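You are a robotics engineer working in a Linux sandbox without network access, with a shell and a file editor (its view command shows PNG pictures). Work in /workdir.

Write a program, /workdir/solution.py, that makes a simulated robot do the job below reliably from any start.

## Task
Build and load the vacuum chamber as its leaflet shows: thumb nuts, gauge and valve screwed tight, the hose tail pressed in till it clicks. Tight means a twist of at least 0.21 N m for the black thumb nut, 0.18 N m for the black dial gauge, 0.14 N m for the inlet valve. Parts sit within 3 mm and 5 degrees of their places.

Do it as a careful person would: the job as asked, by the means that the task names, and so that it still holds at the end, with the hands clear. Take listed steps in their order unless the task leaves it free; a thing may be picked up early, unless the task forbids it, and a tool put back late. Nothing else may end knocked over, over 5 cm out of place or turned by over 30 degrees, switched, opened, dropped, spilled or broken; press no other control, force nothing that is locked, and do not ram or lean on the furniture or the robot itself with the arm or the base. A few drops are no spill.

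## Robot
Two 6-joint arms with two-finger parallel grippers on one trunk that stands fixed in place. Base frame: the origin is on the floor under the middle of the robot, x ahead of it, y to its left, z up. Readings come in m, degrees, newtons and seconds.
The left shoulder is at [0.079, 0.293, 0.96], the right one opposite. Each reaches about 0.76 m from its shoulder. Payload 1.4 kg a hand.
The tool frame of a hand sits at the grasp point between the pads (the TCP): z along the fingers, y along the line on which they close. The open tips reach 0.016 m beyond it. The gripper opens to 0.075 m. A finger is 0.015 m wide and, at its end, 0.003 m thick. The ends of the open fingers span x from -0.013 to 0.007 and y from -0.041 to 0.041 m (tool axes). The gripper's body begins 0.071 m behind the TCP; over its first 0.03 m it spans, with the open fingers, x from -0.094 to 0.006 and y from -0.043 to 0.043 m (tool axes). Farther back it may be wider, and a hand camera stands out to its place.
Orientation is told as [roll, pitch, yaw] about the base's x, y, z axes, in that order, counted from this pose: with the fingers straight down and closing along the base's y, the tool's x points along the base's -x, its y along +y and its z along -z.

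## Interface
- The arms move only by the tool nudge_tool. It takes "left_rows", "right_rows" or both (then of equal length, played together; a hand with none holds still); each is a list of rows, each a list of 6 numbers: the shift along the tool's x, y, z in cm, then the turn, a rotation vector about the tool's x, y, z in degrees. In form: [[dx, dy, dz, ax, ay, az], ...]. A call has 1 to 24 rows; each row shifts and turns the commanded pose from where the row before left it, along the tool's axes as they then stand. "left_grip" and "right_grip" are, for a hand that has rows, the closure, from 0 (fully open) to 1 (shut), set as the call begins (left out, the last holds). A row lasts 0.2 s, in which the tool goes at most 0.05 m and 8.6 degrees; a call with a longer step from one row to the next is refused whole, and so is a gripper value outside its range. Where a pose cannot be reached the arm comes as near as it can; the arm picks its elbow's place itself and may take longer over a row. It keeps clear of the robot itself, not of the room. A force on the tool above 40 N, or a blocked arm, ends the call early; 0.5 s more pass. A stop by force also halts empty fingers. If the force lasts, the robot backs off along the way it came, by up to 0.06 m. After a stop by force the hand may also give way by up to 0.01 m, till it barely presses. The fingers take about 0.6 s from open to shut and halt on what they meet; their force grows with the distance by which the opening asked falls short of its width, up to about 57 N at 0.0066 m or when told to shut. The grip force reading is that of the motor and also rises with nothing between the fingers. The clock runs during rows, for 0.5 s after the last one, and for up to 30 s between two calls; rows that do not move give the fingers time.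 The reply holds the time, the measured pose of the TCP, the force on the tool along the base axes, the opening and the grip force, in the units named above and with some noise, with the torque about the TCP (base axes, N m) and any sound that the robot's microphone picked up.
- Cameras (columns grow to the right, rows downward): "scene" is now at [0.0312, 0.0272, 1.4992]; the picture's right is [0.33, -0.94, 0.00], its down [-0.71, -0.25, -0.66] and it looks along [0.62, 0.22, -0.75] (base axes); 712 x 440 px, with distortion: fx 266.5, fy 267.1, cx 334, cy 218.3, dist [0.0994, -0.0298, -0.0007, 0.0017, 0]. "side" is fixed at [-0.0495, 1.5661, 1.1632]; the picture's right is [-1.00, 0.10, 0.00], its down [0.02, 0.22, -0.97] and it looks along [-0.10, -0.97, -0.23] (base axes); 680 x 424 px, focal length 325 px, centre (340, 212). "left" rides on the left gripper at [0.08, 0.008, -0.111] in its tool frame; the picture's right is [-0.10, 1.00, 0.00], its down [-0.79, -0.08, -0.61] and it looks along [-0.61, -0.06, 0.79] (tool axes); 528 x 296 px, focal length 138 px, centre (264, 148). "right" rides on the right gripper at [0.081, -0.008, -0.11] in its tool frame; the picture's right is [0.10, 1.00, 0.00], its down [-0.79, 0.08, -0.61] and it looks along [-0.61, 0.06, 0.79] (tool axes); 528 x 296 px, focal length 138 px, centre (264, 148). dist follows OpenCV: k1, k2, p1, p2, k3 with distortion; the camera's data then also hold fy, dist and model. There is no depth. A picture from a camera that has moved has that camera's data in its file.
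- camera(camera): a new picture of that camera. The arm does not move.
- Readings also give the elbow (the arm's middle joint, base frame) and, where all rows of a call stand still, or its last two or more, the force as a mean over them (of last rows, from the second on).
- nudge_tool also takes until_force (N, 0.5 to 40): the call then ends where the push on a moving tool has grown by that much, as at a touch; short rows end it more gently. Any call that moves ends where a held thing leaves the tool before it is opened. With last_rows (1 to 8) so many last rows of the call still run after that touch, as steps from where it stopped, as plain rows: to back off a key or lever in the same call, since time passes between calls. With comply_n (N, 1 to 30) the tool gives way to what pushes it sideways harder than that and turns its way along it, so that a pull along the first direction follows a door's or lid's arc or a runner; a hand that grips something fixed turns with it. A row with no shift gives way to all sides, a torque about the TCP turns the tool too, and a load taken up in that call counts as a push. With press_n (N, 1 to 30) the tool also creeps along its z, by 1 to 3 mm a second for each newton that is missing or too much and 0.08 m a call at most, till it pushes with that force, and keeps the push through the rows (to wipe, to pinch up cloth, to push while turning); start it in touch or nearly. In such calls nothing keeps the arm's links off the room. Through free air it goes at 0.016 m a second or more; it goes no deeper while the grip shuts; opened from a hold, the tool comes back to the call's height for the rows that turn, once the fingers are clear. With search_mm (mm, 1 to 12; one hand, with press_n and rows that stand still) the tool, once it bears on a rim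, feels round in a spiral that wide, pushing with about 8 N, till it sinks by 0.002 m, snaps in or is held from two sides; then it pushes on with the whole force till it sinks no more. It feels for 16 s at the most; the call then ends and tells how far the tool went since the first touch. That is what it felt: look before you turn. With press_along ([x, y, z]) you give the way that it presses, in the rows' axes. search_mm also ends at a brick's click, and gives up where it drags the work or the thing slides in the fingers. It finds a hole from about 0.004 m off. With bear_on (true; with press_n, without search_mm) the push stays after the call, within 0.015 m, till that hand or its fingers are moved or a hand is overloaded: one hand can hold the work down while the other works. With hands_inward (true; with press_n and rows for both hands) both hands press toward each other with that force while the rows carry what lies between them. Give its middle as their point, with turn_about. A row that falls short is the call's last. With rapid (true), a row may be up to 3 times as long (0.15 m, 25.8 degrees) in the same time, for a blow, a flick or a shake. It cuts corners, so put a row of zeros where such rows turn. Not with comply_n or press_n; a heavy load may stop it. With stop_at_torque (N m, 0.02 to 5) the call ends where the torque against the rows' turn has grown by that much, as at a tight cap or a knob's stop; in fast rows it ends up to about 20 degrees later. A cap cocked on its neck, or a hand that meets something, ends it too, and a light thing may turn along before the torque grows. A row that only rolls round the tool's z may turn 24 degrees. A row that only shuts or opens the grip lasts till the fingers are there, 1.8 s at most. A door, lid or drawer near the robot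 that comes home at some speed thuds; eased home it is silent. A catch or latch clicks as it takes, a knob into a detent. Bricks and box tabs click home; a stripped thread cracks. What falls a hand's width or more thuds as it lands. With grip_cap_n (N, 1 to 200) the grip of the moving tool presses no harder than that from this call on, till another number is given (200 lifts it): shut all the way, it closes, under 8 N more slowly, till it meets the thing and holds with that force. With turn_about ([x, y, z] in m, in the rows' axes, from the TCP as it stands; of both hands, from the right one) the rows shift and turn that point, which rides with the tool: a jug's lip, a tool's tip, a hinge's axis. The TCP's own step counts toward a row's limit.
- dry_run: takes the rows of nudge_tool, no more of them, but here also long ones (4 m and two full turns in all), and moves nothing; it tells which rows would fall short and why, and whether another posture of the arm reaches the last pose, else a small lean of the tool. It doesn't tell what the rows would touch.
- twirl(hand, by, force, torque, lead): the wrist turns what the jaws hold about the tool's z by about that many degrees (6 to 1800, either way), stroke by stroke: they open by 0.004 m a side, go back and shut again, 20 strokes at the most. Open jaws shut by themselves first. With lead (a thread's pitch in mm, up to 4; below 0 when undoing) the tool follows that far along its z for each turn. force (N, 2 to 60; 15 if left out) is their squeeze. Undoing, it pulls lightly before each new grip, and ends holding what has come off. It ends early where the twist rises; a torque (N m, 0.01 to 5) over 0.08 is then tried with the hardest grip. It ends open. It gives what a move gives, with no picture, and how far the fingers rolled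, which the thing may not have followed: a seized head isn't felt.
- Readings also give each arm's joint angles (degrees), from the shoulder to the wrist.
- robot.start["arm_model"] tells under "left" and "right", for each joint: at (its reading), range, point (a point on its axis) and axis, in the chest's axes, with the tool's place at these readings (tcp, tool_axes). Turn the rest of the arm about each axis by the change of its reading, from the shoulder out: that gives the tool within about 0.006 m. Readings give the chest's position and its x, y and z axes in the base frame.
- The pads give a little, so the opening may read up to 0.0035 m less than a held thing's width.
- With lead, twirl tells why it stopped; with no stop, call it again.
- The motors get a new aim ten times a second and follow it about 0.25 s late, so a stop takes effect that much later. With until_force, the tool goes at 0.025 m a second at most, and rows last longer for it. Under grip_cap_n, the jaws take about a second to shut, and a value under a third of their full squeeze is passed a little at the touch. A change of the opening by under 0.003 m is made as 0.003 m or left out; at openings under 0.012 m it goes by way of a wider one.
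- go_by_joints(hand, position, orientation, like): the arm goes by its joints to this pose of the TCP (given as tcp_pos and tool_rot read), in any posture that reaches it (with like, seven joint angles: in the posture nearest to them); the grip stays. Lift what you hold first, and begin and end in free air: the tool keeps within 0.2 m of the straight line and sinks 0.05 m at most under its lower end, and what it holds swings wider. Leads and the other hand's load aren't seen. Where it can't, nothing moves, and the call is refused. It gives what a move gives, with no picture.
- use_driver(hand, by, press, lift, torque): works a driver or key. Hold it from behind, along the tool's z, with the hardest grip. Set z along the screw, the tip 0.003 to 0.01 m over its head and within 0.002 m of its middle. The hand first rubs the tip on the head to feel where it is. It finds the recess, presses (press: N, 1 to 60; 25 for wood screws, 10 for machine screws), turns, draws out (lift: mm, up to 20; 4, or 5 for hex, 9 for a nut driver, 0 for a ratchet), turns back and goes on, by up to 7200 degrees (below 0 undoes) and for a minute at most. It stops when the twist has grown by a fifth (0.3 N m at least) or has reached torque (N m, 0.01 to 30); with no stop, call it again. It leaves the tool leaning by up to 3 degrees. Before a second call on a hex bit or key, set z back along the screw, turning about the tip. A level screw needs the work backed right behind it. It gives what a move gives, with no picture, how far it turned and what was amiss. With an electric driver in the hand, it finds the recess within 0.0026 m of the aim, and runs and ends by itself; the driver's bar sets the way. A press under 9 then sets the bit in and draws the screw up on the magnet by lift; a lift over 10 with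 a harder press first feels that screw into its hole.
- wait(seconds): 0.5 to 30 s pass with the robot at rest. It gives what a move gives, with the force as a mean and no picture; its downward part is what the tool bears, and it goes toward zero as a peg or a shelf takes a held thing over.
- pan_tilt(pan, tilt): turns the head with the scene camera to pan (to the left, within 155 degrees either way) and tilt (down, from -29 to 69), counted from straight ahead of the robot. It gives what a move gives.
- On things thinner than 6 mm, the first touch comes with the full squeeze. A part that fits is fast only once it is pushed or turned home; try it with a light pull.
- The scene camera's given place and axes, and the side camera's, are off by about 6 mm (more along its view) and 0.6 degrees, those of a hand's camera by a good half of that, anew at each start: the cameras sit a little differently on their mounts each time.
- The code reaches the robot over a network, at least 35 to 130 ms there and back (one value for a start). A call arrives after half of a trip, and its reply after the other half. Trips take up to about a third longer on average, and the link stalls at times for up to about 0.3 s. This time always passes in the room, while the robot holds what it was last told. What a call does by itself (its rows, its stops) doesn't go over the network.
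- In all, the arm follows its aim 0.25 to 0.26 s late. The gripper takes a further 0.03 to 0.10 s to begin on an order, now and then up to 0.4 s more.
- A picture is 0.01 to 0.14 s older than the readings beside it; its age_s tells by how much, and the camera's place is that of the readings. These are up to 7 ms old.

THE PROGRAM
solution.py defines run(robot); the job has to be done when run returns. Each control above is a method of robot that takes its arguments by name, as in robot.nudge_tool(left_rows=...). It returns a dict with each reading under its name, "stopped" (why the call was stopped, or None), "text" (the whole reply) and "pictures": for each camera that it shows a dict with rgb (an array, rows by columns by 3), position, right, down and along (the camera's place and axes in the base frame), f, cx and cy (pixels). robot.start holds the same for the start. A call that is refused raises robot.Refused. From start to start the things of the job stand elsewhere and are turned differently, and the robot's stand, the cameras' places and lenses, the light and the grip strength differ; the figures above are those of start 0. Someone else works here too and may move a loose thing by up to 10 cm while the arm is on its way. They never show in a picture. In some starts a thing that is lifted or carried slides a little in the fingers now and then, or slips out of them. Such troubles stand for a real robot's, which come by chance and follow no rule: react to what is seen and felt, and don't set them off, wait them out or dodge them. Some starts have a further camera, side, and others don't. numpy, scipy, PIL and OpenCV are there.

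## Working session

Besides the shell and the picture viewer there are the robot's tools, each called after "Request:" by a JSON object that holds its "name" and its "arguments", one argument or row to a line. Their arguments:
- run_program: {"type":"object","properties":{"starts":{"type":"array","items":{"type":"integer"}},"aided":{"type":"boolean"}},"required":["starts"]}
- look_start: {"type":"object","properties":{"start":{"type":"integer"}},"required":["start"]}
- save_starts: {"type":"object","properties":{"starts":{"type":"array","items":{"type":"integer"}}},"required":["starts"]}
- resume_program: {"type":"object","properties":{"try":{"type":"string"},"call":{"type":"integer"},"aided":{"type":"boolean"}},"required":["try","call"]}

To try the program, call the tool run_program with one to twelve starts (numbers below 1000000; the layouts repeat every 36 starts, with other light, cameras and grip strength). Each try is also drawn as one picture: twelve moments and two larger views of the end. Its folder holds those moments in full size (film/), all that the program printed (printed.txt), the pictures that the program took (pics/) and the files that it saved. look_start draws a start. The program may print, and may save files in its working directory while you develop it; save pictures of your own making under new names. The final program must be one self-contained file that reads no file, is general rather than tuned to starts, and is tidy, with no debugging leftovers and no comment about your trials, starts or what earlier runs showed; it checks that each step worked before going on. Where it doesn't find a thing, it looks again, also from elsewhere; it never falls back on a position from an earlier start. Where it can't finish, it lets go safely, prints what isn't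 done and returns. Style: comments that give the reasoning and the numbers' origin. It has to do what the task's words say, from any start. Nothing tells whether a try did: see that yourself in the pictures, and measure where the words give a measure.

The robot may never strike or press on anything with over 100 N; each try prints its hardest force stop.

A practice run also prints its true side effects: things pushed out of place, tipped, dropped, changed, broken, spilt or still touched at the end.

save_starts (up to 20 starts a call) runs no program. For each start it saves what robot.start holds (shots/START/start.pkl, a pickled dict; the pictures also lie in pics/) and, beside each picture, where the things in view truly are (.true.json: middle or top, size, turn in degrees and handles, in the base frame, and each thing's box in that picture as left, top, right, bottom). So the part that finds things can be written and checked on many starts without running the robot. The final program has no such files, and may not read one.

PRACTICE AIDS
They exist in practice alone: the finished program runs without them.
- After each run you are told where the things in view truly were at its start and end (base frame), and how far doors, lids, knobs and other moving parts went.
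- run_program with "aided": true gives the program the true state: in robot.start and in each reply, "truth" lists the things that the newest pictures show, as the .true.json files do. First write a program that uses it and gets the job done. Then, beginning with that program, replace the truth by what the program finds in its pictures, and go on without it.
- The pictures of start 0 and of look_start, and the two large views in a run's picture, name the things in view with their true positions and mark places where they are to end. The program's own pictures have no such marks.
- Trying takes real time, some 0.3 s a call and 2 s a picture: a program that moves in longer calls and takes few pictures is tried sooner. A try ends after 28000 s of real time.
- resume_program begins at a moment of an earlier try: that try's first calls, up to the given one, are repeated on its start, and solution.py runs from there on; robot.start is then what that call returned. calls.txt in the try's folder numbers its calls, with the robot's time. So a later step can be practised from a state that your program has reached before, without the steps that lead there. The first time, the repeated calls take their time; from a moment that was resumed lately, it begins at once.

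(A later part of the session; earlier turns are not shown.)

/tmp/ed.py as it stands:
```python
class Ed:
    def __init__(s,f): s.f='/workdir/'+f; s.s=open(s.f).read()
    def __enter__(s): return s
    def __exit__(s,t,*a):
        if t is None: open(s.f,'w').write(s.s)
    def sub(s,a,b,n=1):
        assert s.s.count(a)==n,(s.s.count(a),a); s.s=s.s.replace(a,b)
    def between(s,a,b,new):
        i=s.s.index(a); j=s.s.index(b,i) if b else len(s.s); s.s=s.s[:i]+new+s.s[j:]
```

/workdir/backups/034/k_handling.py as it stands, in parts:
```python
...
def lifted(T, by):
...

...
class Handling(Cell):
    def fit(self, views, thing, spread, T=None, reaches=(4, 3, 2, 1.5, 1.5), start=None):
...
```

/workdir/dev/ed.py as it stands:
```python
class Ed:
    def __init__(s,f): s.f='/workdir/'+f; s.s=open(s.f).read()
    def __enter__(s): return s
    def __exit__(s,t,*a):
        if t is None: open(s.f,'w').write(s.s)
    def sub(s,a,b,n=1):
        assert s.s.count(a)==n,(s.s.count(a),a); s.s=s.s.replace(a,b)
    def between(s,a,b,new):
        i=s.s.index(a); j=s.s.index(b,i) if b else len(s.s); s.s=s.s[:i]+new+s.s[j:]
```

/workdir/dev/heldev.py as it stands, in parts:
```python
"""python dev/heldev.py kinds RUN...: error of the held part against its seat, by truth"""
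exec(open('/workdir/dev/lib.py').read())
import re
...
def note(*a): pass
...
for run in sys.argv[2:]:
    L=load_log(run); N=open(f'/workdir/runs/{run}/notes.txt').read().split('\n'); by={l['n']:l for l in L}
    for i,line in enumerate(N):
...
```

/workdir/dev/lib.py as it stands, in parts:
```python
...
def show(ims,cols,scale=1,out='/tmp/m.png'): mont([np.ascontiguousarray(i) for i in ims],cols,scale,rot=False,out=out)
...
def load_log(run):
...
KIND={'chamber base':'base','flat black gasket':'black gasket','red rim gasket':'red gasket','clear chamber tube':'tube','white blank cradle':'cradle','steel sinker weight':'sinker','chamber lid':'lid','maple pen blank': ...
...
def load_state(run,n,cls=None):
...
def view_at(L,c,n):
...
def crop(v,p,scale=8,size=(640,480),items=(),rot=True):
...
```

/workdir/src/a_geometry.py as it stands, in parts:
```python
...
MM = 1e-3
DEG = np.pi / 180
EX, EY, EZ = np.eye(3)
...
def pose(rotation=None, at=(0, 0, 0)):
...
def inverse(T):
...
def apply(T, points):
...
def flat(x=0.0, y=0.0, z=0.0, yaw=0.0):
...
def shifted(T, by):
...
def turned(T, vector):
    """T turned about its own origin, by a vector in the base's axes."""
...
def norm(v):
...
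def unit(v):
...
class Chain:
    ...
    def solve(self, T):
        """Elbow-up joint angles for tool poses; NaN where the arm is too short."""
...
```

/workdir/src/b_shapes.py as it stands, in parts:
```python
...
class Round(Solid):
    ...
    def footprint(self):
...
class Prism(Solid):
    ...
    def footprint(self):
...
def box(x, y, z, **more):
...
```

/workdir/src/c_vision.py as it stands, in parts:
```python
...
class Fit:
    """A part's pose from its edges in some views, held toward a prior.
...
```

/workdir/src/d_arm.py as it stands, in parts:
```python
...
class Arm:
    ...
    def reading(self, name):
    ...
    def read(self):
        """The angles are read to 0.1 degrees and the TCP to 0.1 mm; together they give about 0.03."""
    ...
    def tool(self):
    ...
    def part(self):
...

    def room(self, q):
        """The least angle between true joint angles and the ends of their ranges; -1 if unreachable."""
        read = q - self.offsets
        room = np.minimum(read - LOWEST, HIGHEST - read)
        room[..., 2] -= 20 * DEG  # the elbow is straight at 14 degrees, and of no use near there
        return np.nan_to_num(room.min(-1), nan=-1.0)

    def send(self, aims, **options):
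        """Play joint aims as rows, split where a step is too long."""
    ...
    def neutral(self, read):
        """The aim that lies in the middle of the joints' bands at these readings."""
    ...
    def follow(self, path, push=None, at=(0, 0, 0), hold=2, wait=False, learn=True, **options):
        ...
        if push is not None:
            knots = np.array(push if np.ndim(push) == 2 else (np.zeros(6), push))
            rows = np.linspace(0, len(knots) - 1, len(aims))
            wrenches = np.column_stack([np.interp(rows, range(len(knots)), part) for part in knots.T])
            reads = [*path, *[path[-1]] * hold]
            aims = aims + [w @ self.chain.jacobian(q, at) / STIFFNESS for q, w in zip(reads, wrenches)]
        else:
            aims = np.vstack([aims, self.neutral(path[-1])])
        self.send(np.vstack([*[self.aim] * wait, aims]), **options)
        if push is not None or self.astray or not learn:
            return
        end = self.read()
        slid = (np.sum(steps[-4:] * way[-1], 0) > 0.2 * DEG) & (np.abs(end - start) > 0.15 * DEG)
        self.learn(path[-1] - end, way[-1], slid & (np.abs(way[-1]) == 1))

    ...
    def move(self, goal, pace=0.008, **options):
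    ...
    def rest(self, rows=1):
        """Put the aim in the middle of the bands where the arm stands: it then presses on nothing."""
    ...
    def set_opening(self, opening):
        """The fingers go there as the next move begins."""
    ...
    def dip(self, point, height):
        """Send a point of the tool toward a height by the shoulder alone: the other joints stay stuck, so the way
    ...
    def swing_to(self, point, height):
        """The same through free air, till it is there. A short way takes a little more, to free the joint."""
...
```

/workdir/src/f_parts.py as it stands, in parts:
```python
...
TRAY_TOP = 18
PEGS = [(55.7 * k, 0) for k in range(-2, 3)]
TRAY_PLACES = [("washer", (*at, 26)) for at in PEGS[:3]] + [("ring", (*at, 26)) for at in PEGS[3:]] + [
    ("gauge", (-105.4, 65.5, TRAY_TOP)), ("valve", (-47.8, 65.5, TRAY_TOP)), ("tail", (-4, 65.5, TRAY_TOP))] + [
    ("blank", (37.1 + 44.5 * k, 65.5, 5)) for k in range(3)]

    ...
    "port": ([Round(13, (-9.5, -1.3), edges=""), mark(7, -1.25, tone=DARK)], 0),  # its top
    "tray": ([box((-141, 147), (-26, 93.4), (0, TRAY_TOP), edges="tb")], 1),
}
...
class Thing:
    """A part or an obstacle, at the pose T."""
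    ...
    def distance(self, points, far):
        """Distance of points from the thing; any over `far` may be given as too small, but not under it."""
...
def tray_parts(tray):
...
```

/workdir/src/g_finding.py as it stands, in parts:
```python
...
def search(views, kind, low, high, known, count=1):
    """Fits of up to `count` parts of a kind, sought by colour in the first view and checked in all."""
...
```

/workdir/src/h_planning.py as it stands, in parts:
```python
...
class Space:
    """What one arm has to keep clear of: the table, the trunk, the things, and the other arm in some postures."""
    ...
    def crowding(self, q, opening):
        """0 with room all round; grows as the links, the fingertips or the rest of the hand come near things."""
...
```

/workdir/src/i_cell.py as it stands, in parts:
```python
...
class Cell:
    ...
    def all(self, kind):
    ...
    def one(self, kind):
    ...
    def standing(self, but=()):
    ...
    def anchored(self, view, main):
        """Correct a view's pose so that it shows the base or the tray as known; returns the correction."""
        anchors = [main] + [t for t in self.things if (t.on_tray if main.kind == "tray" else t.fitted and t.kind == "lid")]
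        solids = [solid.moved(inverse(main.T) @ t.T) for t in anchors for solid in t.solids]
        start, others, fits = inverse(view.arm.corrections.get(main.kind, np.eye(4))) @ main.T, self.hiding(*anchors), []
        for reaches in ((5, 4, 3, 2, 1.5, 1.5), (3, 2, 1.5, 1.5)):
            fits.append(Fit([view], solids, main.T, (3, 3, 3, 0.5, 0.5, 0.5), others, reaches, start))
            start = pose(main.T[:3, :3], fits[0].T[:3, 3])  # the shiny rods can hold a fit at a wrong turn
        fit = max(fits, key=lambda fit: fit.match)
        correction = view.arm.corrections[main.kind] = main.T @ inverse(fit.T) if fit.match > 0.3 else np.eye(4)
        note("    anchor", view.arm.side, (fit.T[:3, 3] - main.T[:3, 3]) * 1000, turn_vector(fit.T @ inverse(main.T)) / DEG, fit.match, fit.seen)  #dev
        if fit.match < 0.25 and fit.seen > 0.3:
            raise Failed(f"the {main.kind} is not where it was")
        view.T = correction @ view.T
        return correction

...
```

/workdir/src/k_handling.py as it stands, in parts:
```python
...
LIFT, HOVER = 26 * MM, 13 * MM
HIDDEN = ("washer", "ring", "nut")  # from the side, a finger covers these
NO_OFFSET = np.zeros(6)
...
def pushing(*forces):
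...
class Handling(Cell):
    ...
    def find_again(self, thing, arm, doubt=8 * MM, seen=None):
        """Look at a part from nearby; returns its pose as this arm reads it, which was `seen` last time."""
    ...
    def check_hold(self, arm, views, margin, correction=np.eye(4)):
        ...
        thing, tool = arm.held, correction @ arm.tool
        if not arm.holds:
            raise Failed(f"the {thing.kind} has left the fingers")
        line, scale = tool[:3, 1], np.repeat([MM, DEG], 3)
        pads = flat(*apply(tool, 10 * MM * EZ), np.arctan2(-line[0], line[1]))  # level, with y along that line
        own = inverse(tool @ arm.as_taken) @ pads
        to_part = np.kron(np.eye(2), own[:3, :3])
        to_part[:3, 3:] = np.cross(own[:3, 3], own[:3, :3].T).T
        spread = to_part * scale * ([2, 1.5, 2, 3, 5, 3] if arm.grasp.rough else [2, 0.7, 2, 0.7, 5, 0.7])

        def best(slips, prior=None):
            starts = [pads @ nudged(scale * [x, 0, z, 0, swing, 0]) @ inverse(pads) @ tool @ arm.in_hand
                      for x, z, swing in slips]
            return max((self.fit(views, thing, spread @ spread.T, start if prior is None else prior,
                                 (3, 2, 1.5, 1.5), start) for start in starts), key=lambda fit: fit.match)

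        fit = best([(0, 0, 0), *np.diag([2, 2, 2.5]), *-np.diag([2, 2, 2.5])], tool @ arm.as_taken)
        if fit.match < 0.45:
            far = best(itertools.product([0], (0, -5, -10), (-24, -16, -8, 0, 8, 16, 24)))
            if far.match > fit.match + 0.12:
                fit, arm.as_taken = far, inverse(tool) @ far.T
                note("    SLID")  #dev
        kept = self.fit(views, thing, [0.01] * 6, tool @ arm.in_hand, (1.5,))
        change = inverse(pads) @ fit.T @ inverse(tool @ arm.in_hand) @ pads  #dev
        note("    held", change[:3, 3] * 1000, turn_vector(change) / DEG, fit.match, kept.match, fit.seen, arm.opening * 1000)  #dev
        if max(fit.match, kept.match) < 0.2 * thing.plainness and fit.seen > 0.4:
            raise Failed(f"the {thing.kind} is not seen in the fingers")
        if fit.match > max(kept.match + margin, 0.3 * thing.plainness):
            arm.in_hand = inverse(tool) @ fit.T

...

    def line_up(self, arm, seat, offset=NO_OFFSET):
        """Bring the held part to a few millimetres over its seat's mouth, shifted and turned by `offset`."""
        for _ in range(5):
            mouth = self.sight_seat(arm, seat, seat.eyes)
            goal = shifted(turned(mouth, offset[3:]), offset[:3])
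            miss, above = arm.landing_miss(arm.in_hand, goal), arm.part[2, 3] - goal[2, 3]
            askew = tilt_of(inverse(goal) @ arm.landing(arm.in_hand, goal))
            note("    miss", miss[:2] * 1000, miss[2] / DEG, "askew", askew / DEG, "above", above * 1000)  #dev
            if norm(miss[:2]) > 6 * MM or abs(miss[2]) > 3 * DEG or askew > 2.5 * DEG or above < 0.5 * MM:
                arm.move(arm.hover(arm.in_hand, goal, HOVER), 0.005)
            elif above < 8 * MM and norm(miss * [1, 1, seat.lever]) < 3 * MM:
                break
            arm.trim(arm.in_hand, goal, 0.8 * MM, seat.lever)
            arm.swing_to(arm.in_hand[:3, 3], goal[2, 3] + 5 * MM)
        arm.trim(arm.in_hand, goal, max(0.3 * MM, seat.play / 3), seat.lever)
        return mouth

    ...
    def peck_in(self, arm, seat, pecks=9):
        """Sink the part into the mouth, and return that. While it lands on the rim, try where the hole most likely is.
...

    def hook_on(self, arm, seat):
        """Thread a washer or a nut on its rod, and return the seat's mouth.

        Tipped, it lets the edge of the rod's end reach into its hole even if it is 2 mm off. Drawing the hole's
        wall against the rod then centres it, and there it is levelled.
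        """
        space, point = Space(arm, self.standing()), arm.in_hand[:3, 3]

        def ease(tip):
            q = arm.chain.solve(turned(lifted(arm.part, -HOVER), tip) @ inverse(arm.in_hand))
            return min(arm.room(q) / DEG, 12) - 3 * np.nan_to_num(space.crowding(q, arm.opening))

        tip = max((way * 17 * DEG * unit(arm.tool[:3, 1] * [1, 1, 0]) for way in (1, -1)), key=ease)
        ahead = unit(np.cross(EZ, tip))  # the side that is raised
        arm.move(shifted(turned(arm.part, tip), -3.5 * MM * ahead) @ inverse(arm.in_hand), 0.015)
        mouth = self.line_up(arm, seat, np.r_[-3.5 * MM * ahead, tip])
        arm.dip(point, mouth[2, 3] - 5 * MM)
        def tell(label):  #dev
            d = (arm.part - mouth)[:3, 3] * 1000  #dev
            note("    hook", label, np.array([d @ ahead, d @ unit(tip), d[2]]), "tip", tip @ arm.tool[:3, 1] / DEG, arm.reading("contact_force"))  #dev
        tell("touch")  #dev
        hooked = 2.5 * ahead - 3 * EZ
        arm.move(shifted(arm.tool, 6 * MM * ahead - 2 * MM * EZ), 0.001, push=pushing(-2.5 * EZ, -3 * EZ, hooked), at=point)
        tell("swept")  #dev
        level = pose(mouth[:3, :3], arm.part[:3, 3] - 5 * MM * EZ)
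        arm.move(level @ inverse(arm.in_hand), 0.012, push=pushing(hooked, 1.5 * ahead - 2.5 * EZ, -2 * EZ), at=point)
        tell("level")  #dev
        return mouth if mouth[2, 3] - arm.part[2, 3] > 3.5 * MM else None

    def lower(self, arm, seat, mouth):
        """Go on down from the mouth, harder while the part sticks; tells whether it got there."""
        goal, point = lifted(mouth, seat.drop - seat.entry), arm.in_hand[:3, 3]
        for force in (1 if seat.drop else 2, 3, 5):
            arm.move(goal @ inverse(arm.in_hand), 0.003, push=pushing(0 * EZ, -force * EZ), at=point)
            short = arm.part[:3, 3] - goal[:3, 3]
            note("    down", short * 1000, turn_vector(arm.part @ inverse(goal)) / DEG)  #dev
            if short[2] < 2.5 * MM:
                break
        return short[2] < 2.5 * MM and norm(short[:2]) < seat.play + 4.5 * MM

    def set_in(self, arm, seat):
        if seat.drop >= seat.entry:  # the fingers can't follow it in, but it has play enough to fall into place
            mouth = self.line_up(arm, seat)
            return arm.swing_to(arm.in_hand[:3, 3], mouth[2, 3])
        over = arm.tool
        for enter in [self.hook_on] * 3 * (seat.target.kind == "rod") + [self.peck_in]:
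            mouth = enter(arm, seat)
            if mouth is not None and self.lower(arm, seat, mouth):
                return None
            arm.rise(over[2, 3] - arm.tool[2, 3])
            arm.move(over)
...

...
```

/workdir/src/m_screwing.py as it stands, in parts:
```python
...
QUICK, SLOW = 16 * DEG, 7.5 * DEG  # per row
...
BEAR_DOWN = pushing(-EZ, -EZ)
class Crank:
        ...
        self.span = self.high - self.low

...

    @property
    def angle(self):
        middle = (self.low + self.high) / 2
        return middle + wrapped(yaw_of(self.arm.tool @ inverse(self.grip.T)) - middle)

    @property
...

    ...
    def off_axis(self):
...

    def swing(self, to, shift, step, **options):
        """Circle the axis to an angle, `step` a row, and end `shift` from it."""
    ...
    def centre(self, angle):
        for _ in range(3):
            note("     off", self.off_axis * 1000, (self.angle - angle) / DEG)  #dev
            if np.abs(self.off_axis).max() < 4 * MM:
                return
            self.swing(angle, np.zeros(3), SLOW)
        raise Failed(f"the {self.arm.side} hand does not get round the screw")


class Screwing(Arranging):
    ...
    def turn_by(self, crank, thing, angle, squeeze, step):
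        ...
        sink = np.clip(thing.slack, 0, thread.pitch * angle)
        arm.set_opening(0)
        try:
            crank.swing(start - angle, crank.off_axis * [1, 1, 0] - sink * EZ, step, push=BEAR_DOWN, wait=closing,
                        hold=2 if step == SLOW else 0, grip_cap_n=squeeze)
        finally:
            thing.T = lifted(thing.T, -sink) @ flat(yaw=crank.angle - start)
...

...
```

```bash
cd /workdir && python - <<'E'
exec(open('dev/ed.py').read())
with Ed('src/f_parts.py') as e:
    e.sub("55.7 * k","56 * k")
    e.sub('''("gauge", (-105.4, 65.5, TRAY_TOP)), ("valve", (-47.8, 65.5, TRAY_TOP)), ("tail", (-4, 65.5, TRAY_TOP))] + [
    ("blank", (37.1 + 44.5 * k, 65.5, 5))''','''("gauge", (-106, 66, TRAY_TOP)), ("valve", (-48, 66, TRAY_TOP)), ("tail", (-3.7, 66, TRAY_TOP))] + [
    ("blank", (38 + 45 * k, 66, 5))''')
    e.sub("box((-141, 147), (-26, 93.4)","box((-141.6, 147.8), (-26, 94)")
with Ed('src/i_cell.py') as e:
    e.sub("""            fits.append(Fit([view], solids, main.T, (3, 3, 3, 0.5, 0.5, 0.5), others, reaches, start))
""","""            fits.append(Fit([view], solids, main.T, spread, others, reaches, start))
""")
    e.sub("""        for reaches in ((5, 4, 3, 2, 1.5, 1.5), (3, 2, 1.5, 1.5)):
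""","""        spread = (3, 3, 3, 0.5, 0.5, 0.5) if main.kind == "base" else (5, 5, 2, 0.4, 0.4, 1.5)
        for reaches in ((5, 4, 3, 2, 1.5, 1.5), (3, 2, 1.5, 1.5)):
""")
with Ed('src/d_arm.py') as e:
    e.sub("""        self.send(np.vstack([*[self.aim] * wait, aims]), **options)
""","""        if wait:  # a first row that stands still lasts that long; the robot takes it only from an arm at ease
            at_ease = np.abs(self.aim - self.neutral(start)).max() < 0.8 * DEG
            aims = np.vstack([[self.aim] if at_ease else [self.neutral(start)] * 3, aims])
        self.send(aims, **options)
""")
with Ed('src/m_screwing.py') as e:
    e.sub("""        for _ in range(3):
            note("     off", self.off_axis * 1000, (self.angle - angle) / DEG)  #dev
            if np.abs(self.off_axis).max() < 4 * MM:
                return
            self.swing(angle, np.zeros(3), SLOW)
""","""        lead = np.zeros(3)
        for _ in range(5):
            note("     off", self.off_axis * 1000, (self.angle - angle) / DEG)  #dev
            if norm(self.off_axis[:2]) > 4.5 * MM:
                self.swing(angle, lead, SLOW)
                lead = lead - 0.6 * self.off_axis
            elif abs(self.off_axis[2]) > 4 * MM:
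                self.arm.swing_to(self.point, self.at[2])
            else:
                return
""")
    e.sub("""        arm.set_opening(0)
        try:
            crank.swing(start - angle, crank.off_axis * [1, 1, 0] - sink * EZ, step, push=BEAR_DOWN, wait=closing,
                        hold=2 if step == SLOW else 0, grip_cap_n=squeeze)
""","""        if closing:
            arm.rest() if not arm.at_ease else None
        arm.set_opening(0)
        try:
            crank.swing(start - angle, crank.off_axis * [1, 1, 0] - sink * EZ, step, push=BEAR_DOWN, wait=closing,
                        hold=2 if step == SLOW else 0, grip_cap_n=squeeze)
""".replace("""        if closing:
            arm.rest() if not arm.at_ease else None
""","""        if closing and not arm.at_ease:
            arm.rest()
"""))
with Ed('src/d_arm.py') as e:
    e.sub("""            at_ease = np.abs(self.aim - self.neutral(start)).max() < 0.8 * DEG
            aims = np.vstack([[self.aim] if at_ease else""","""            aims = np.vstack([[self.aim] if self.at_ease else""")
    e.sub("""    def room(self, q):""","""    @property
    def at_ease(self):
        return np.abs(self.aim - self.neutral(self.read())).max() < 0.8 * DEG

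    def room(self, q):""")
with Ed('src/k_handling.py') as e:
    e.sub("""        spread = to_part * scale * ([2, 1.5, 2, 3, 5, 3] if arm.grasp.rough else [2, 0.7, 2, 0.7, 5, 0.7])
""","""        spread = np.diag([2, 1.5, 2, 3, 5, 3] if arm.grasp.rough else [2, 0.7, 2, 0.7, 5, 0.7])
        if thing.kind in HIDDEN:  # so small an outline tells little of its distance and its swing
            sight = unit(apply(inverse(pads), views[0].T[:3, 3]) * [1, 0, 1])
            spread[:3, :3] -= 1.7 * np.outer(sight, sight)
            spread[4, 4] = 5 if thing.kind == "nut" else 1.2
        steps, spread = spread[np.ix_([0, 2, 4], [0, 2, 4])] * [1, 1, 0.5], to_part * scale @ spread
""")
    e.sub("best([(0, 0, 0), *np.diag([2, 2, 2.5]), *-np.diag([2, 2, 2.5])], tool","best([(0, 0, 0), *steps, *-steps], tool")
    e.between("    def hook_on(self, arm, seat):","    def lower(self",'''    def hook_on(self, arm, seat, back):
        """Thread a washer or a nut on its rod, from `back` mm short of it, and return the seat's mouth.

        Tipped, it lets the edge of the rod's end reach into its hole even if it is 2 mm off. Drawing the hole's
        wall against the rod then centres it, and there it is levelled.
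        """
        space, point = Space(arm, self.standing()), arm.in_hand[:3, 3]

        def ease(tip):  # drawn away from the robot, it slides more readily
            q = arm.chain.solve(turned(lifted(arm.part, -HOVER), tip) @ inverse(arm.in_hand))
            return min(arm.room(q) / DEG, 8) - 2 * np.nan_to_num(space.crowding(q, arm.opening)) - 5 * tip @ arm.tool[:3, 1]

        tip = max((way * 17 * DEG * unit(arm.tool[:3, 1] * [1, 1, 0]) for way in (1, -1)), key=ease)
        ahead = unit(np.cross(EZ, tip))  # the side that is raised
        arm.move(shifted(turned(arm.part, tip), -back * MM * ahead) @ inverse(arm.in_hand), 0.015)
        mouth = self.line_up(arm, seat, np.r_[-back * MM * ahead, tip], 0.7 * MM)
        arm.dip(point, mouth[2, 3] - 4 * MM)
        if arm.part[2, 3] > mouth[2, 3] + 1.5 * MM:
            arm.dip(point, mouth[2, 3] - 5 * MM)
        def tell(label):  #dev
            d = (arm.part - mouth)[:3, 3] * 1000  #dev
            note("    hook", label, np.array([d @ ahead, d @ unit(tip), d[2]]), "tip", tip @ arm.tool[:3, 1] / DEG, arm.reading("contact_force"))  #dev
        tell("touch")  #dev
        touch, force = arm.part[:3, 3], -2 * EZ
        for pull in (2.5, 4, 6):
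            last, force = force, pull * ahead - 2 * EZ
            arm.move(shifted(arm.tool, 3 * MM * ahead - MM * EZ), 0.001, push=pushing(last, force), at=point)
            tell(f"swept{pull}")  #dev
            gone = arm.part[:3, 3] - touch
            if gone @ ahead > 11 * MM:
                return None
            if gone[2] < -2.5 * MM:
                break
        level = pose(mouth[:3, :3], arm.part[:3, 3] - 3 * MM * EZ)
        arm.move(level @ inverse(arm.in_hand), 0.012, push=pushing(force, 2.5 * (ahead - EZ), -2 * EZ), at=point)
        tell("level")  #dev
        return mouth if mouth[2, 3] - arm.part[2, 3] > 3.5 * MM else None

''')
    e.sub("def line_up(self, arm, seat, offset=NO_OFFSET):","def line_up(self, arm, seat, offset=NO_OFFSET, within=0.3 * MM):")
    e.sub("max(0.3 * MM, seat.play / 3), seat.lever)","max(within, seat.play / 3), seat.lever)")
    e.sub("""        for enter in [self.hook_on] * 3 * (seat.target.kind == "rod") + [self.peck_in]:
            mouth = enter(arm, seat)
""","""        for back in (4, 7.5, 1, 5.5, None) if seat.target.kind == "rod" else [None]:
            mouth = self.hook_on(arm, seat, back) if back else self.peck_in(arm, seat)
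""")
E
(python dev/heldev.py washer 035_start{3,6,12,20} > /tmp/a.txt 2>&1 & python dev/heldev.py nut 035_start{3,6,12,20} > /tmp/b.txt 2>&1; wait); cat /tmp/a.txt /tmp/b.txt
```

```text
_start3 135 washer r [-0.6  0.7  1.7 -0.2]
_start3 321 washer r [-4.6 -0.2 -0.4 -0.9]
_start3 358 washer r [-4.3 -0.9  0.5  1.6]
_start6 79 washer r [ 0.1  0.5 -1.7  0. ]
_start6 112 washer r [ 1.7  0.4 -0.6  0.8]
_start6 141 washer r [-2.2 -0.3  4.3 -0.1]
start12 77 washer l [ 0.2 -0.   1.3 -0.4]
start12 106 washer l [0.5 0.2 0.4 0.3]
start12 138 washer l [-3.4 -0.4 -2.1  0.1]
start20 128 washer l [ 2.1  0.6  0.9 -0.3]
start20 158 washer r [-1.4 -0.7  0.7  0.3]
start20 190 washer r [-1.2 -0.6  1.   4.4]
mean [-1.1  -0.06  0.5   0.46] sd [2.11 0.52 1.6  1.33]
_start3 439 nut l [-0.8  0.1  0.6 -0.2]
_start6 406 nut r [-2.1 -0.8 -0.1  0.2]
start12 244 nut l [-0.7 -0.7  1.  -0.2]
start20 251 nut r [-0.7 -0.3  0.1  0.2]
mean [-1.06 -0.43  0.4  -0.  ] sd [0.58 0.38 0.43 0.19]
```

```bash
cd /workdir && python - <<'E'
exec(open('dev/ed.py').read())
with Ed('src/k_handling.py') as e:
    e.sub("return mouth if mouth[2, 3] - arm.part[2, 3] > 3.5 * MM else None","return mouth if touch[2] - arm.part[2, 3] > 3.5 * MM else None")
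    e.sub("""        if fit.match > max(kept.match + margin, 0.3 * thing.plainness):""","""        margin = 0.3 if thing.kind == "washer" else margin  # what lies behind it easily passes for its thin edge
        if fit.match > max(kept.match + margin, 0.3 * thing.plainness):""")
E
python dev/heldev.py washer 035_start{3,6,12,20} > /tmp/a.txt 2>&1 &
cat > /tmp/q.py <<'E'
exec(open('/workdir/dev/lib.py').read())
import re
def note(*a): pass
for s in (3,6,12,20):
    run=f'035_start{s}'; L=load_log(run); N=open(f'/workdir/runs/{run}/notes.txt').read()
    n=int(re.search(r'(\d+) CHECKPOINT base',N)[1]); c=load_state(run,n); c.things=[t for t in c.things if not t.on_tray]+tray_parts(c.one('tray'))
    ks=[int(k) for k in re.findall(r'(\d+) +sight washer',N)]; old=re.findall(r'anchor \w+ (\[.*?\]).*\n *\d+ +sight washer (\[.*?\])',N); W=c.all('washer'); tr=[np.array(t['centre']) for t in L[0]['reply']['truth'] if 'washer' in t['name']]
    for i,w in enumerate(W):
        out=[]
        for k in ks[2*i:2*i+2]:
            v=view_at(L,c,k); T=c.find_again(w,v.arm); d=min((T[:3,3]+.001*EZ-p for p in tr),key=norm)*1000; y=unit(v.arm.tool[:3,1]*[1,1,0]); out.append(np.round([d@np.cross(y,EZ),d@y,d[2]],1))
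        nt=int(re.findall(r'(\d+) CHECKPOINT took washer',N)[i]); c2=load_state(run,nt); a2=[a for a in c2.arms if a.held][0]; ng=int(re.findall(r'(\d+) +at grasp',N[N.index(f'{ks[2*i+1]}   sight washer'):])[0])
        c2.link.readings.update([l for l in L if l['n']==ng][0]['state']); d=min(((a2.tool@a2.as_taken)[:3,3]+.001*EZ-p for p in tr),key=norm)*1000
        print(s,i,out,'used',np.round([d@np.cross(y,EZ),d@y,d[2]],1)); w.on_tray=False; w.T=flat(2,2,0)
E
python /tmp/q.py; wait; cat /tmp/a.txt
```

```text
3 0 [array([-1.6, -3.2,  0.9]), array([-1.3, -2.7,  0.7])] used [-1.4 -2.2  0.8]
3 1 [array([-2.1, -2.4,  1.6]), array([-2.2, -2.2,  1.4])] used [-3.4 -2.   1.9]
3 2 [array([-1.6, -2.6,  1.4]), array([-3.3, -2.8,  1.2])] used [-4.2 -2.9  1.4]
6 0 [array([-2. , -1.5,  1. ]), array([-1.9, -1.8,  1.2])] used [-0.6 -2.   0.2]
6 1 [array([-3.1, -2.4,  2.1]), array([-2.8, -3. ,  2.1])] used [-1.  -2.3  0.7]
6 2 [array([-2.5, -3.1,  2.4]), array([-2.3, -2.2,  2.3])] used [-3.  -2.5  2.7]
12 0 [array([ 3.2, -1.5,  1.5]), array([ 3.6, -1.6,  1.1])] used [ 3.1 -2.4  1.4]
12 1 [array([ 3.7, -1.4,  1.6]), array([ 3.4, -0.9,  1.3])] used [ 2.9 -1.5  1.6]
12 2 [array([ 1.7, -1.3,  2.4]), array([ 2.3, -1.3,  2.1])] used [ 1.3 -0.5  2.5]
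20 0 [array([ 7. , -2.5,  5. ]), array([ 6.6, -2. ,  5.2])] used [ 6.2 -2.3  5.5]
20 1 [array([-4. , -3. ,  2.4]), array([-4. , -2.1,  2.6])] used [-4.9 -2.4  3.2]
20 2 [array([-3.1, -3.2,  2.4]), array([-3.4, -3.2,  2.7])] used [-4.1 -3.8  3.2]
_start3 135 washer r [-0.6  0.7  1.7 -0.2]
_start3 321 washer r [-4.6 -0.2 -0.4 -1. ]
_start3 358 washer r [-4.5 -1.4  1.2  1.1]
_start6 79 washer r [ 0.1  0.5 -1.7  0. ]
_start6 112 washer r [ 1.7  0.4 -0.6  0.8]
_start6 141 washer r [-2.9 -0.5  1.5  0.3]
start12 77 washer l [ 0.2 -0.   1.3 -0.4]
start12 106 washer l [0.2 0.2 0.1 0.1]
start12 138 washer l [-0.8 -0.6  2.4  0.3]
start20 128 washer l [ 2.   0.6  0.9 -0.3]
start20 158 washer r [-1.4 -0.7  0.7  0.3]
start20 190 washer r [-1.2 -0.6  1.   4.4]
mean [-0.99 -0.14  0.67  0.46] sd [2.04 0.61 1.08 1.29]
```

```bash
cd /workdir && ls dev; cat dev/t8.py 2>/dev/null | head -40; grep -h "CHECKPOINT" runs/033_start1/notes.txt | cut -c1-60 | head -30
```

```text
aimerr.py
ba.py
base0.py
base1.py
c1.py
c2.py
c3.py
c4.py
c5.py
c6.py
calls.py
common.py
dry.py
dryall.sh
ed.py
fake.py
fing.py
full.py
heldev.py
kin0.py
lib.py
lined.py
mock.py
mont.py
moves.py
n.sh
noway.py
pecks.py
resid.py
sc.sh
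t1.py
t10.py
t2.py
t3.py
t4.py
t5.py
t6.py
t7.py
t8.py
t9.py
tail.py
times.py
tri.py
vis.py
def _t(robot):
    c=Job(robot); c.survey(); checkpoint(c,'survey'); rnd=np.random.default_rng(int(c.one('base').T[0,3]*1e4)); base=c.one('base')
    for kind in ('valve','gauge','tail','blank','washer','ring','nut','cradle','sinker','red gasket','lid','tube'):
        t=c.one(kind)
        try:
            def f():
                plan=best_plan(c.arms,t,[c.on_table(t)])
                if not plan.arm: raise Failed('no plan')
                note('PLAN',kind,plan.arm.side,plan.cost,plan.grip.lean/DEG); c.take(plan,t); return plan.arm
            arm=c.persist(t,f,2) if kind in PAINT else f()
            def carry(p):
                out=p-arm.chain.root; T=arm.tool@arm.in_hand; o=T[:3,3]-arm.chain.root
                for d in (0,.3,-.3,.6,-.6,1,-1):
                    G=pose(turn((np.arctan2(out[1],out[0])-np.arctan2(o[1],o[0])+d)*EZ)@T[:3,:3],p); q=arm.chain.solve(G@inverse(arm.in_hand))
                    if arm.room(q)>3*DEG and Space(arm,c.standing()).clearance(q,arm.opening)>.01: c.make_room(arm,q[None]); c.go(arm,q,.02); return G
            if kind in('valve','gauge','tail'):
                G=carry(np.array([.33,0,.93])); c.watch(arm,np.array([arm.q]),apply(G,t.corners[::5]*[1,1,.3])); checkpoint(c,'shown '+kind); c.eyes_on(arm)
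                c.watch(arm,np.array([arm.q]),apply(G,np.array([[0,0,-.012],[0,0,-.004],[.006,0,-.002],[-.006,0,-.002]]))); c.eyes_on(arm)
            for spot in itertools.islice(c.free_spots(t,[arm],[]),rnd.integers(1,4),12):
                h=rnd.uniform(.03,.17)
                if carry(spot[:3,3]+h*EZ) is not None: break
            t.T=arm.tool@arm.in_hand; note('DROP',kind,fmt(t.T)); arm.held=None; arm.grip(arm.opening+.007,8); arm.rise(.02)
        except Failed as e:
            note('FAILED',e)
            for a in c.arms: a.held=None
        t.T=flat(*t.T[:2,3],TABLE); checkpoint(c,'dropped '+kind)
        try:
            c.look(arm); c.look_over()
        except Failed as e: note('FAILED',e)
    checkpoint(c,'all dropped')
    for arm in c.arms:
        arm.set_opening(.075)
        for place in SURVEY: c.go(arm,c.posture(arm,place),.035); c.look(arm)
        c.park(arm)
run=guarded(_t)
  34 CHECKPOINT survey wall 158 clock 68.90
  46 CHECKPOINT shown valve wall 235 clock 127.40
  55 CHECKPOINT dropped valve wall 261 clock 143.30
  72 CHECKPOINT shown gauge wall 326 clock 182.00
  79 CHECKPOINT dropped gauge wall 344 clock 192.10
  88 CHECKPOINT dropped tail wall 371 clock 213.70
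 105 CHECKPOINT dropped blank wall 416 clock 246.90
 123 CHECKPOINT dropped washer wall 471 clock 282.10
 144 CHECKPOINT dropped ring wall 541 clock 324.60
 164 CHECKPOINT dropped nut wall 594 clock 362.80
 186 CHECKPOINT dropped cradle wall 656 clock 407.90
 202 CHECKPOINT dropped sinker wall 692 clock 436.60
 221 CHECKPOINT dropped red gasket wall 741 clock 470.70
 241 CHECKPOINT dropped lid wall 792 clock 504.40
 260 CHECKPOINT dropped tube wall 837 clock 537.20
 264 CHECKPOINT all dropped wall 844 clock 541.90
```

```bash
cd /workdir && cat > /tmp/q.py <<'E'
exec(open('/workdir/dev/lib.py').read())
import re
NAME={v:k for k,v in KIND.items()}; R={}
print(NAME)
for s in (1,4,6,9,14,16):
    run=f'033_start{s}'; L=load_log(run); N=open(f'/workdir/runs/{run}/notes.txt').read()
    for n,kind,at in re.findall(r'(\d+) DROP ([a-z ]+) \[(.*?)\]',N):
        at=np.array(at.split(),float)/1000; c=[t for l in L if l['n']>int(n)+1 for t in l['reply'].get('truth') or [] if t['name']==NAME.get(kind)]
        if not c: R.setdefault(kind,[]).append(f'{s}:?'); continue
        t=min(c,key=lambda t:norm(np.array(t['centre'][:2])-at[:2])); R.setdefault(kind,[]).append(f"{s}:h{at[2]*1000-740:.0f} d{norm(np.array(t['centre'][:2])-at[:2])*1000:.0f} t{t['tilt']} z{t['foot_top_z'][0]*1000-740:.0f}")
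for k,v in R.items(): print(k,' | '.join(v))
E
python /tmp/q.py; grep -h -B1 -A3 "left the tool\|no longer\|slipp" runs/03[0-5]*/notes.txt | grep -E "~|GAVE" | cut -c1-170 | head -30
```

```text
{'base': 'chamber base', 'black gasket': 'flat black gasket', 'red gasket': 'red rim gasket', 'tube': 'clear chamber tube', 'cradle': 'white blank cradle', 'sinker': 'steel sinker weight', 'lid': 'chamber lid', 'blank': 'maple pen blank', 'washer': 'wide steel washer', 'ring': 'blue sealing ring', 'nut': 'black thumb nut'}
valve 1:? | 4:? | 6:? | 9:? | 14:? | 16:?
gauge 1:? | 4:? | 6:? | 9:? | 14:? | 16:?
blank 1:h81 d2 t0 z0 | 4:h56 d30 t76 z0 | 6:h50 d8 t0 z0 | 9:h72 d2 t0 z0 | 14:h160 d4 t0 z0 | 16:h90 d64 t90 z0
washer 1:h105 d1 t0 z0 | 4:h77 d2 t0 z0 | 6:h160 d7 t0 z0 | 9:h39 d2 t0 z0 | 14:h74 d3 t0 z0 | 16:?
ring 1:h142 d4 t0 z0 | 4:h122 d4 t0 z0 | 6:h167 d13 t180 z0 | 9:h150 d10 t180 z0 | 14:h89 d2 t0 z0 | 16:?
nut 1:h110 d324 t0 z0 | 4:h34 d260 t0 z0 | 6:h116 d198 t0 z0 | 9:h65 d161 t0 z0 | 14:h58 d222 t0 z0 | 16:?
cradle 1:h119 d6 t0 z0 | 4:h132 d8 t0 z0 | 6:h76 d25 t90 z0 | 9:h30 d7 t0 z0 | 14:h32 d3 t0 z0 | 16:?
sinker 1:h135 d3 t0 z0 | 4:h87 d5 t0 z0 | 6:h56 d7 t0 z0 | 9:h114 d2 t0 z0 | 14:h165 d7 t0 z0 | 16:?
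red gasket 1:h63 d6 t0 z0 | 4:h132 d15 t0 z0 | 9:h73 d1 t0 z0 | 14:h76 d21 t0 z0 | 16:?
lid 1:h83 d13 t0 z12 | 4:h33 d6 t0 z12 | 6:h128 d43 t6 z-3 | 9:h34 d1 t0 z12 | 14:h48 d7 t0 z12 | 16:?
tube 1:h80 d20 t0 z0 | 4:h66 d79 t0 z0 | 6:h114 d44 t0 z0 | 9:h59 d43 t0 z0 | 14:h146 d120 t0 z0 | 16:?
 845    ~ heard: thud | stopped in row 18 (right hand): the held thing left the tool; the commanded pose is now the measured one
1089    ~ stopped in row 7 (left hand): the held thing left the tool; the commanded pose is now the measured one
1110    ~ stopped in row 10 (left hand): the held thing left the tool; the commanded pose is now the measured one
1154    ~ stopped in row 11 (left hand): the held thing left the tool; the commanded pose is now the measured one
1155    ~ stopped in row 1 (left hand): the held thing left the tool; the commanded pose is now the measured one
1155 GAVE UP the left arm was stopped: stopped in row 1 (left hand): the held thing left the tool; the commanded pose is now the measured one
1288    ~ stopped in row 9 (left hand): the held thing left the tool; the commanded pose is now the measured one
1154    ~ stopped in row 12 (left hand): the held thing left the tool; the commanded pose is now the measured one
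1200    ~ stopped in row 10 (left hand): the held thing left the tool; the commanded pose is now the measured one
1212    ~ stopped in row 9 (left hand): the held thing left the tool; the commanded pose is now the measured one
1225    ~ stopped in row 9 (right hand): the held thing left the tool; the commanded pose is now the measured one
1365    ~ stopped in row 7 (left hand): the held thing left the tool; the commanded pose is now the measured one
 361    ~ stopped in row 9 (right hand): the held thing left the tool; the commanded pose is now the measured one
 361 GAVE UP blank the right arm was stopped: stopped in row 9 (right hand): the held thing left the tool; the commanded pose is now the measured one
 301    ~ stopped in row 6 (right hand): the held thing left the tool; the commanded pose is now the measured one
 301 GAVE UP blank the right arm was stopped: stopped in row 6 (right hand): the held thing left the tool; the commanded pose is now the measured one
 978    ~ stopped in row 8 (right hand): the held thing left the tool; the commanded pose is now the measured one
1012    ~ stopped in row 11 (right hand): the held thing left the tool; the commanded pose is now the measured one
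1022    ~ stopped in row 11 (right hand): the held thing left the tool; the commanded pose is now the measured one
1023    ~ stopped in row 1 (right hand): the held thing left the tool; the commanded pose is now the measured one
1023 GAVE UP the right arm was stopped: stopped in row 1 (right hand): the held thing left the tool; the commanded pose is now the measured one
1059    ~ stopped in row 10 (right hand): the held thing left the tool; the commanded pose is now the measured one
1284    ~ stopped in row 17 (left hand): the held thing left the tool; the commanded pose is now the measured one
```

```bash
cd /workdir && cat > /tmp/q.py <<'E'
exec(open('/workdir/dev/lib.py').read())
import re
rnd=np.random.default_rng(0)
for kind in('valve','gauge','tail','sinker','nut','lid'):
    t=Thing(kind,np.eye(4)); P=rnd.uniform(*t.bounds,(40000,3)); P=P[t.distance(P,1)<0]; com=P.mean(0); C=[]
    for s in t.body:
        ring=s.footprint() if not hasattr(s,'radius') else s.radius*np.array([(np.cos(a),np.sin(a)) for a in np.arange(36)*10*DEG])
        for z in(s.low,s.high): C.append(apply(s.frame,np.column_stack([ring,np.full(len(ring),z)])))
    C=np.vstack(C); out={}
    for _ in range(300):
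        n=unit(rnd.normal(size=3)); h=lambda n:((C-com)@n).max()
        for st in np.geomspace(.06,.002,250):
            m=unit(n+st*rnd.normal(size=3))
            if h(m)<h(n): n=m
        tilt=np.arccos(-n[2])/DEG; spin=-np.arctan2(n[1],n[0])/DEG if t.symmetry and 5<tilt<175 else 0
        k=(round(tilt/4)*4,round(spin/15)*15); out[k]=out.get(k,0)+1
    print(kind,com*1000,sorted((k,v) for k,v in out.items() if v>4))
ims=[]
for s in (1,4,6,9,14):
    run=f'033_start{s}'; L=load_log(run); N=open(f'/workdir/runs/{run}/notes.txt').read()
    for kind in('valve','gauge','tail','washer','ring','nut'):
        m=re.search(rf'(\d+) CHECKPOINT dropped {kind}',N); n=int(m[1]); c=load_state(run,n); t=c.one(kind); v=view_at(L,c,n+1)
        ims.append(crop(v,t.T[:3,3],2,(220,170)))
show(ims,6,out='/tmp/m.png')
E
rm -f /tmp/m.png; python /tmp/q.py
```

```text
valve [ 0.11 -1.69 18.11] [((60, 90), 28), ((88, -165), 41), ((88, -150), 6), ((88, -105), 8), ((88, -90), 9), ((88, -30), 6), ((88, -15), 33), ((92, -165), 23), ((92, -150), 5), ((92, -90), 9), ((92, -75), 10), ((92, -30), 5), ((92, -15), 25), ((92, 90), 7), ((116, 90), 29), ((180, 0), 10)]
gauge [ 0.09 -0.03 38.41] [((68, -180), 17), ((68, 0), 23), ((68, 180), 17), ((72, 0), 5), ((88, -90), 64), ((88, 90), 49), ((92, -90), 42), ((92, 90), 45)]
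tail [ 0.03 -0.03  8.2 ] [((88, 0), 23), ((92, 0), 274)]
sinker [ 0.01 -0.08  6.66] [((0, 0), 77), ((88, -90), 12), ((88, 90), 6), ((92, -90), 13), ((92, 90), 11), ((104, 90), 5), ((124, -90), 23), ((124, 90), 35), ((180, 0), 46)]
nut [0.01 0.02 9.42] [((0, 0), 113), ((88, 0), 55), ((92, 0), 41), ((180, 0), 88)]
lid [-0.41 -1.57  3.9 ] [((0, 0), 120), ((4, 0), 6), ((172, -90), 5), ((176, 0), 13), ((180, 0), 108)]
```

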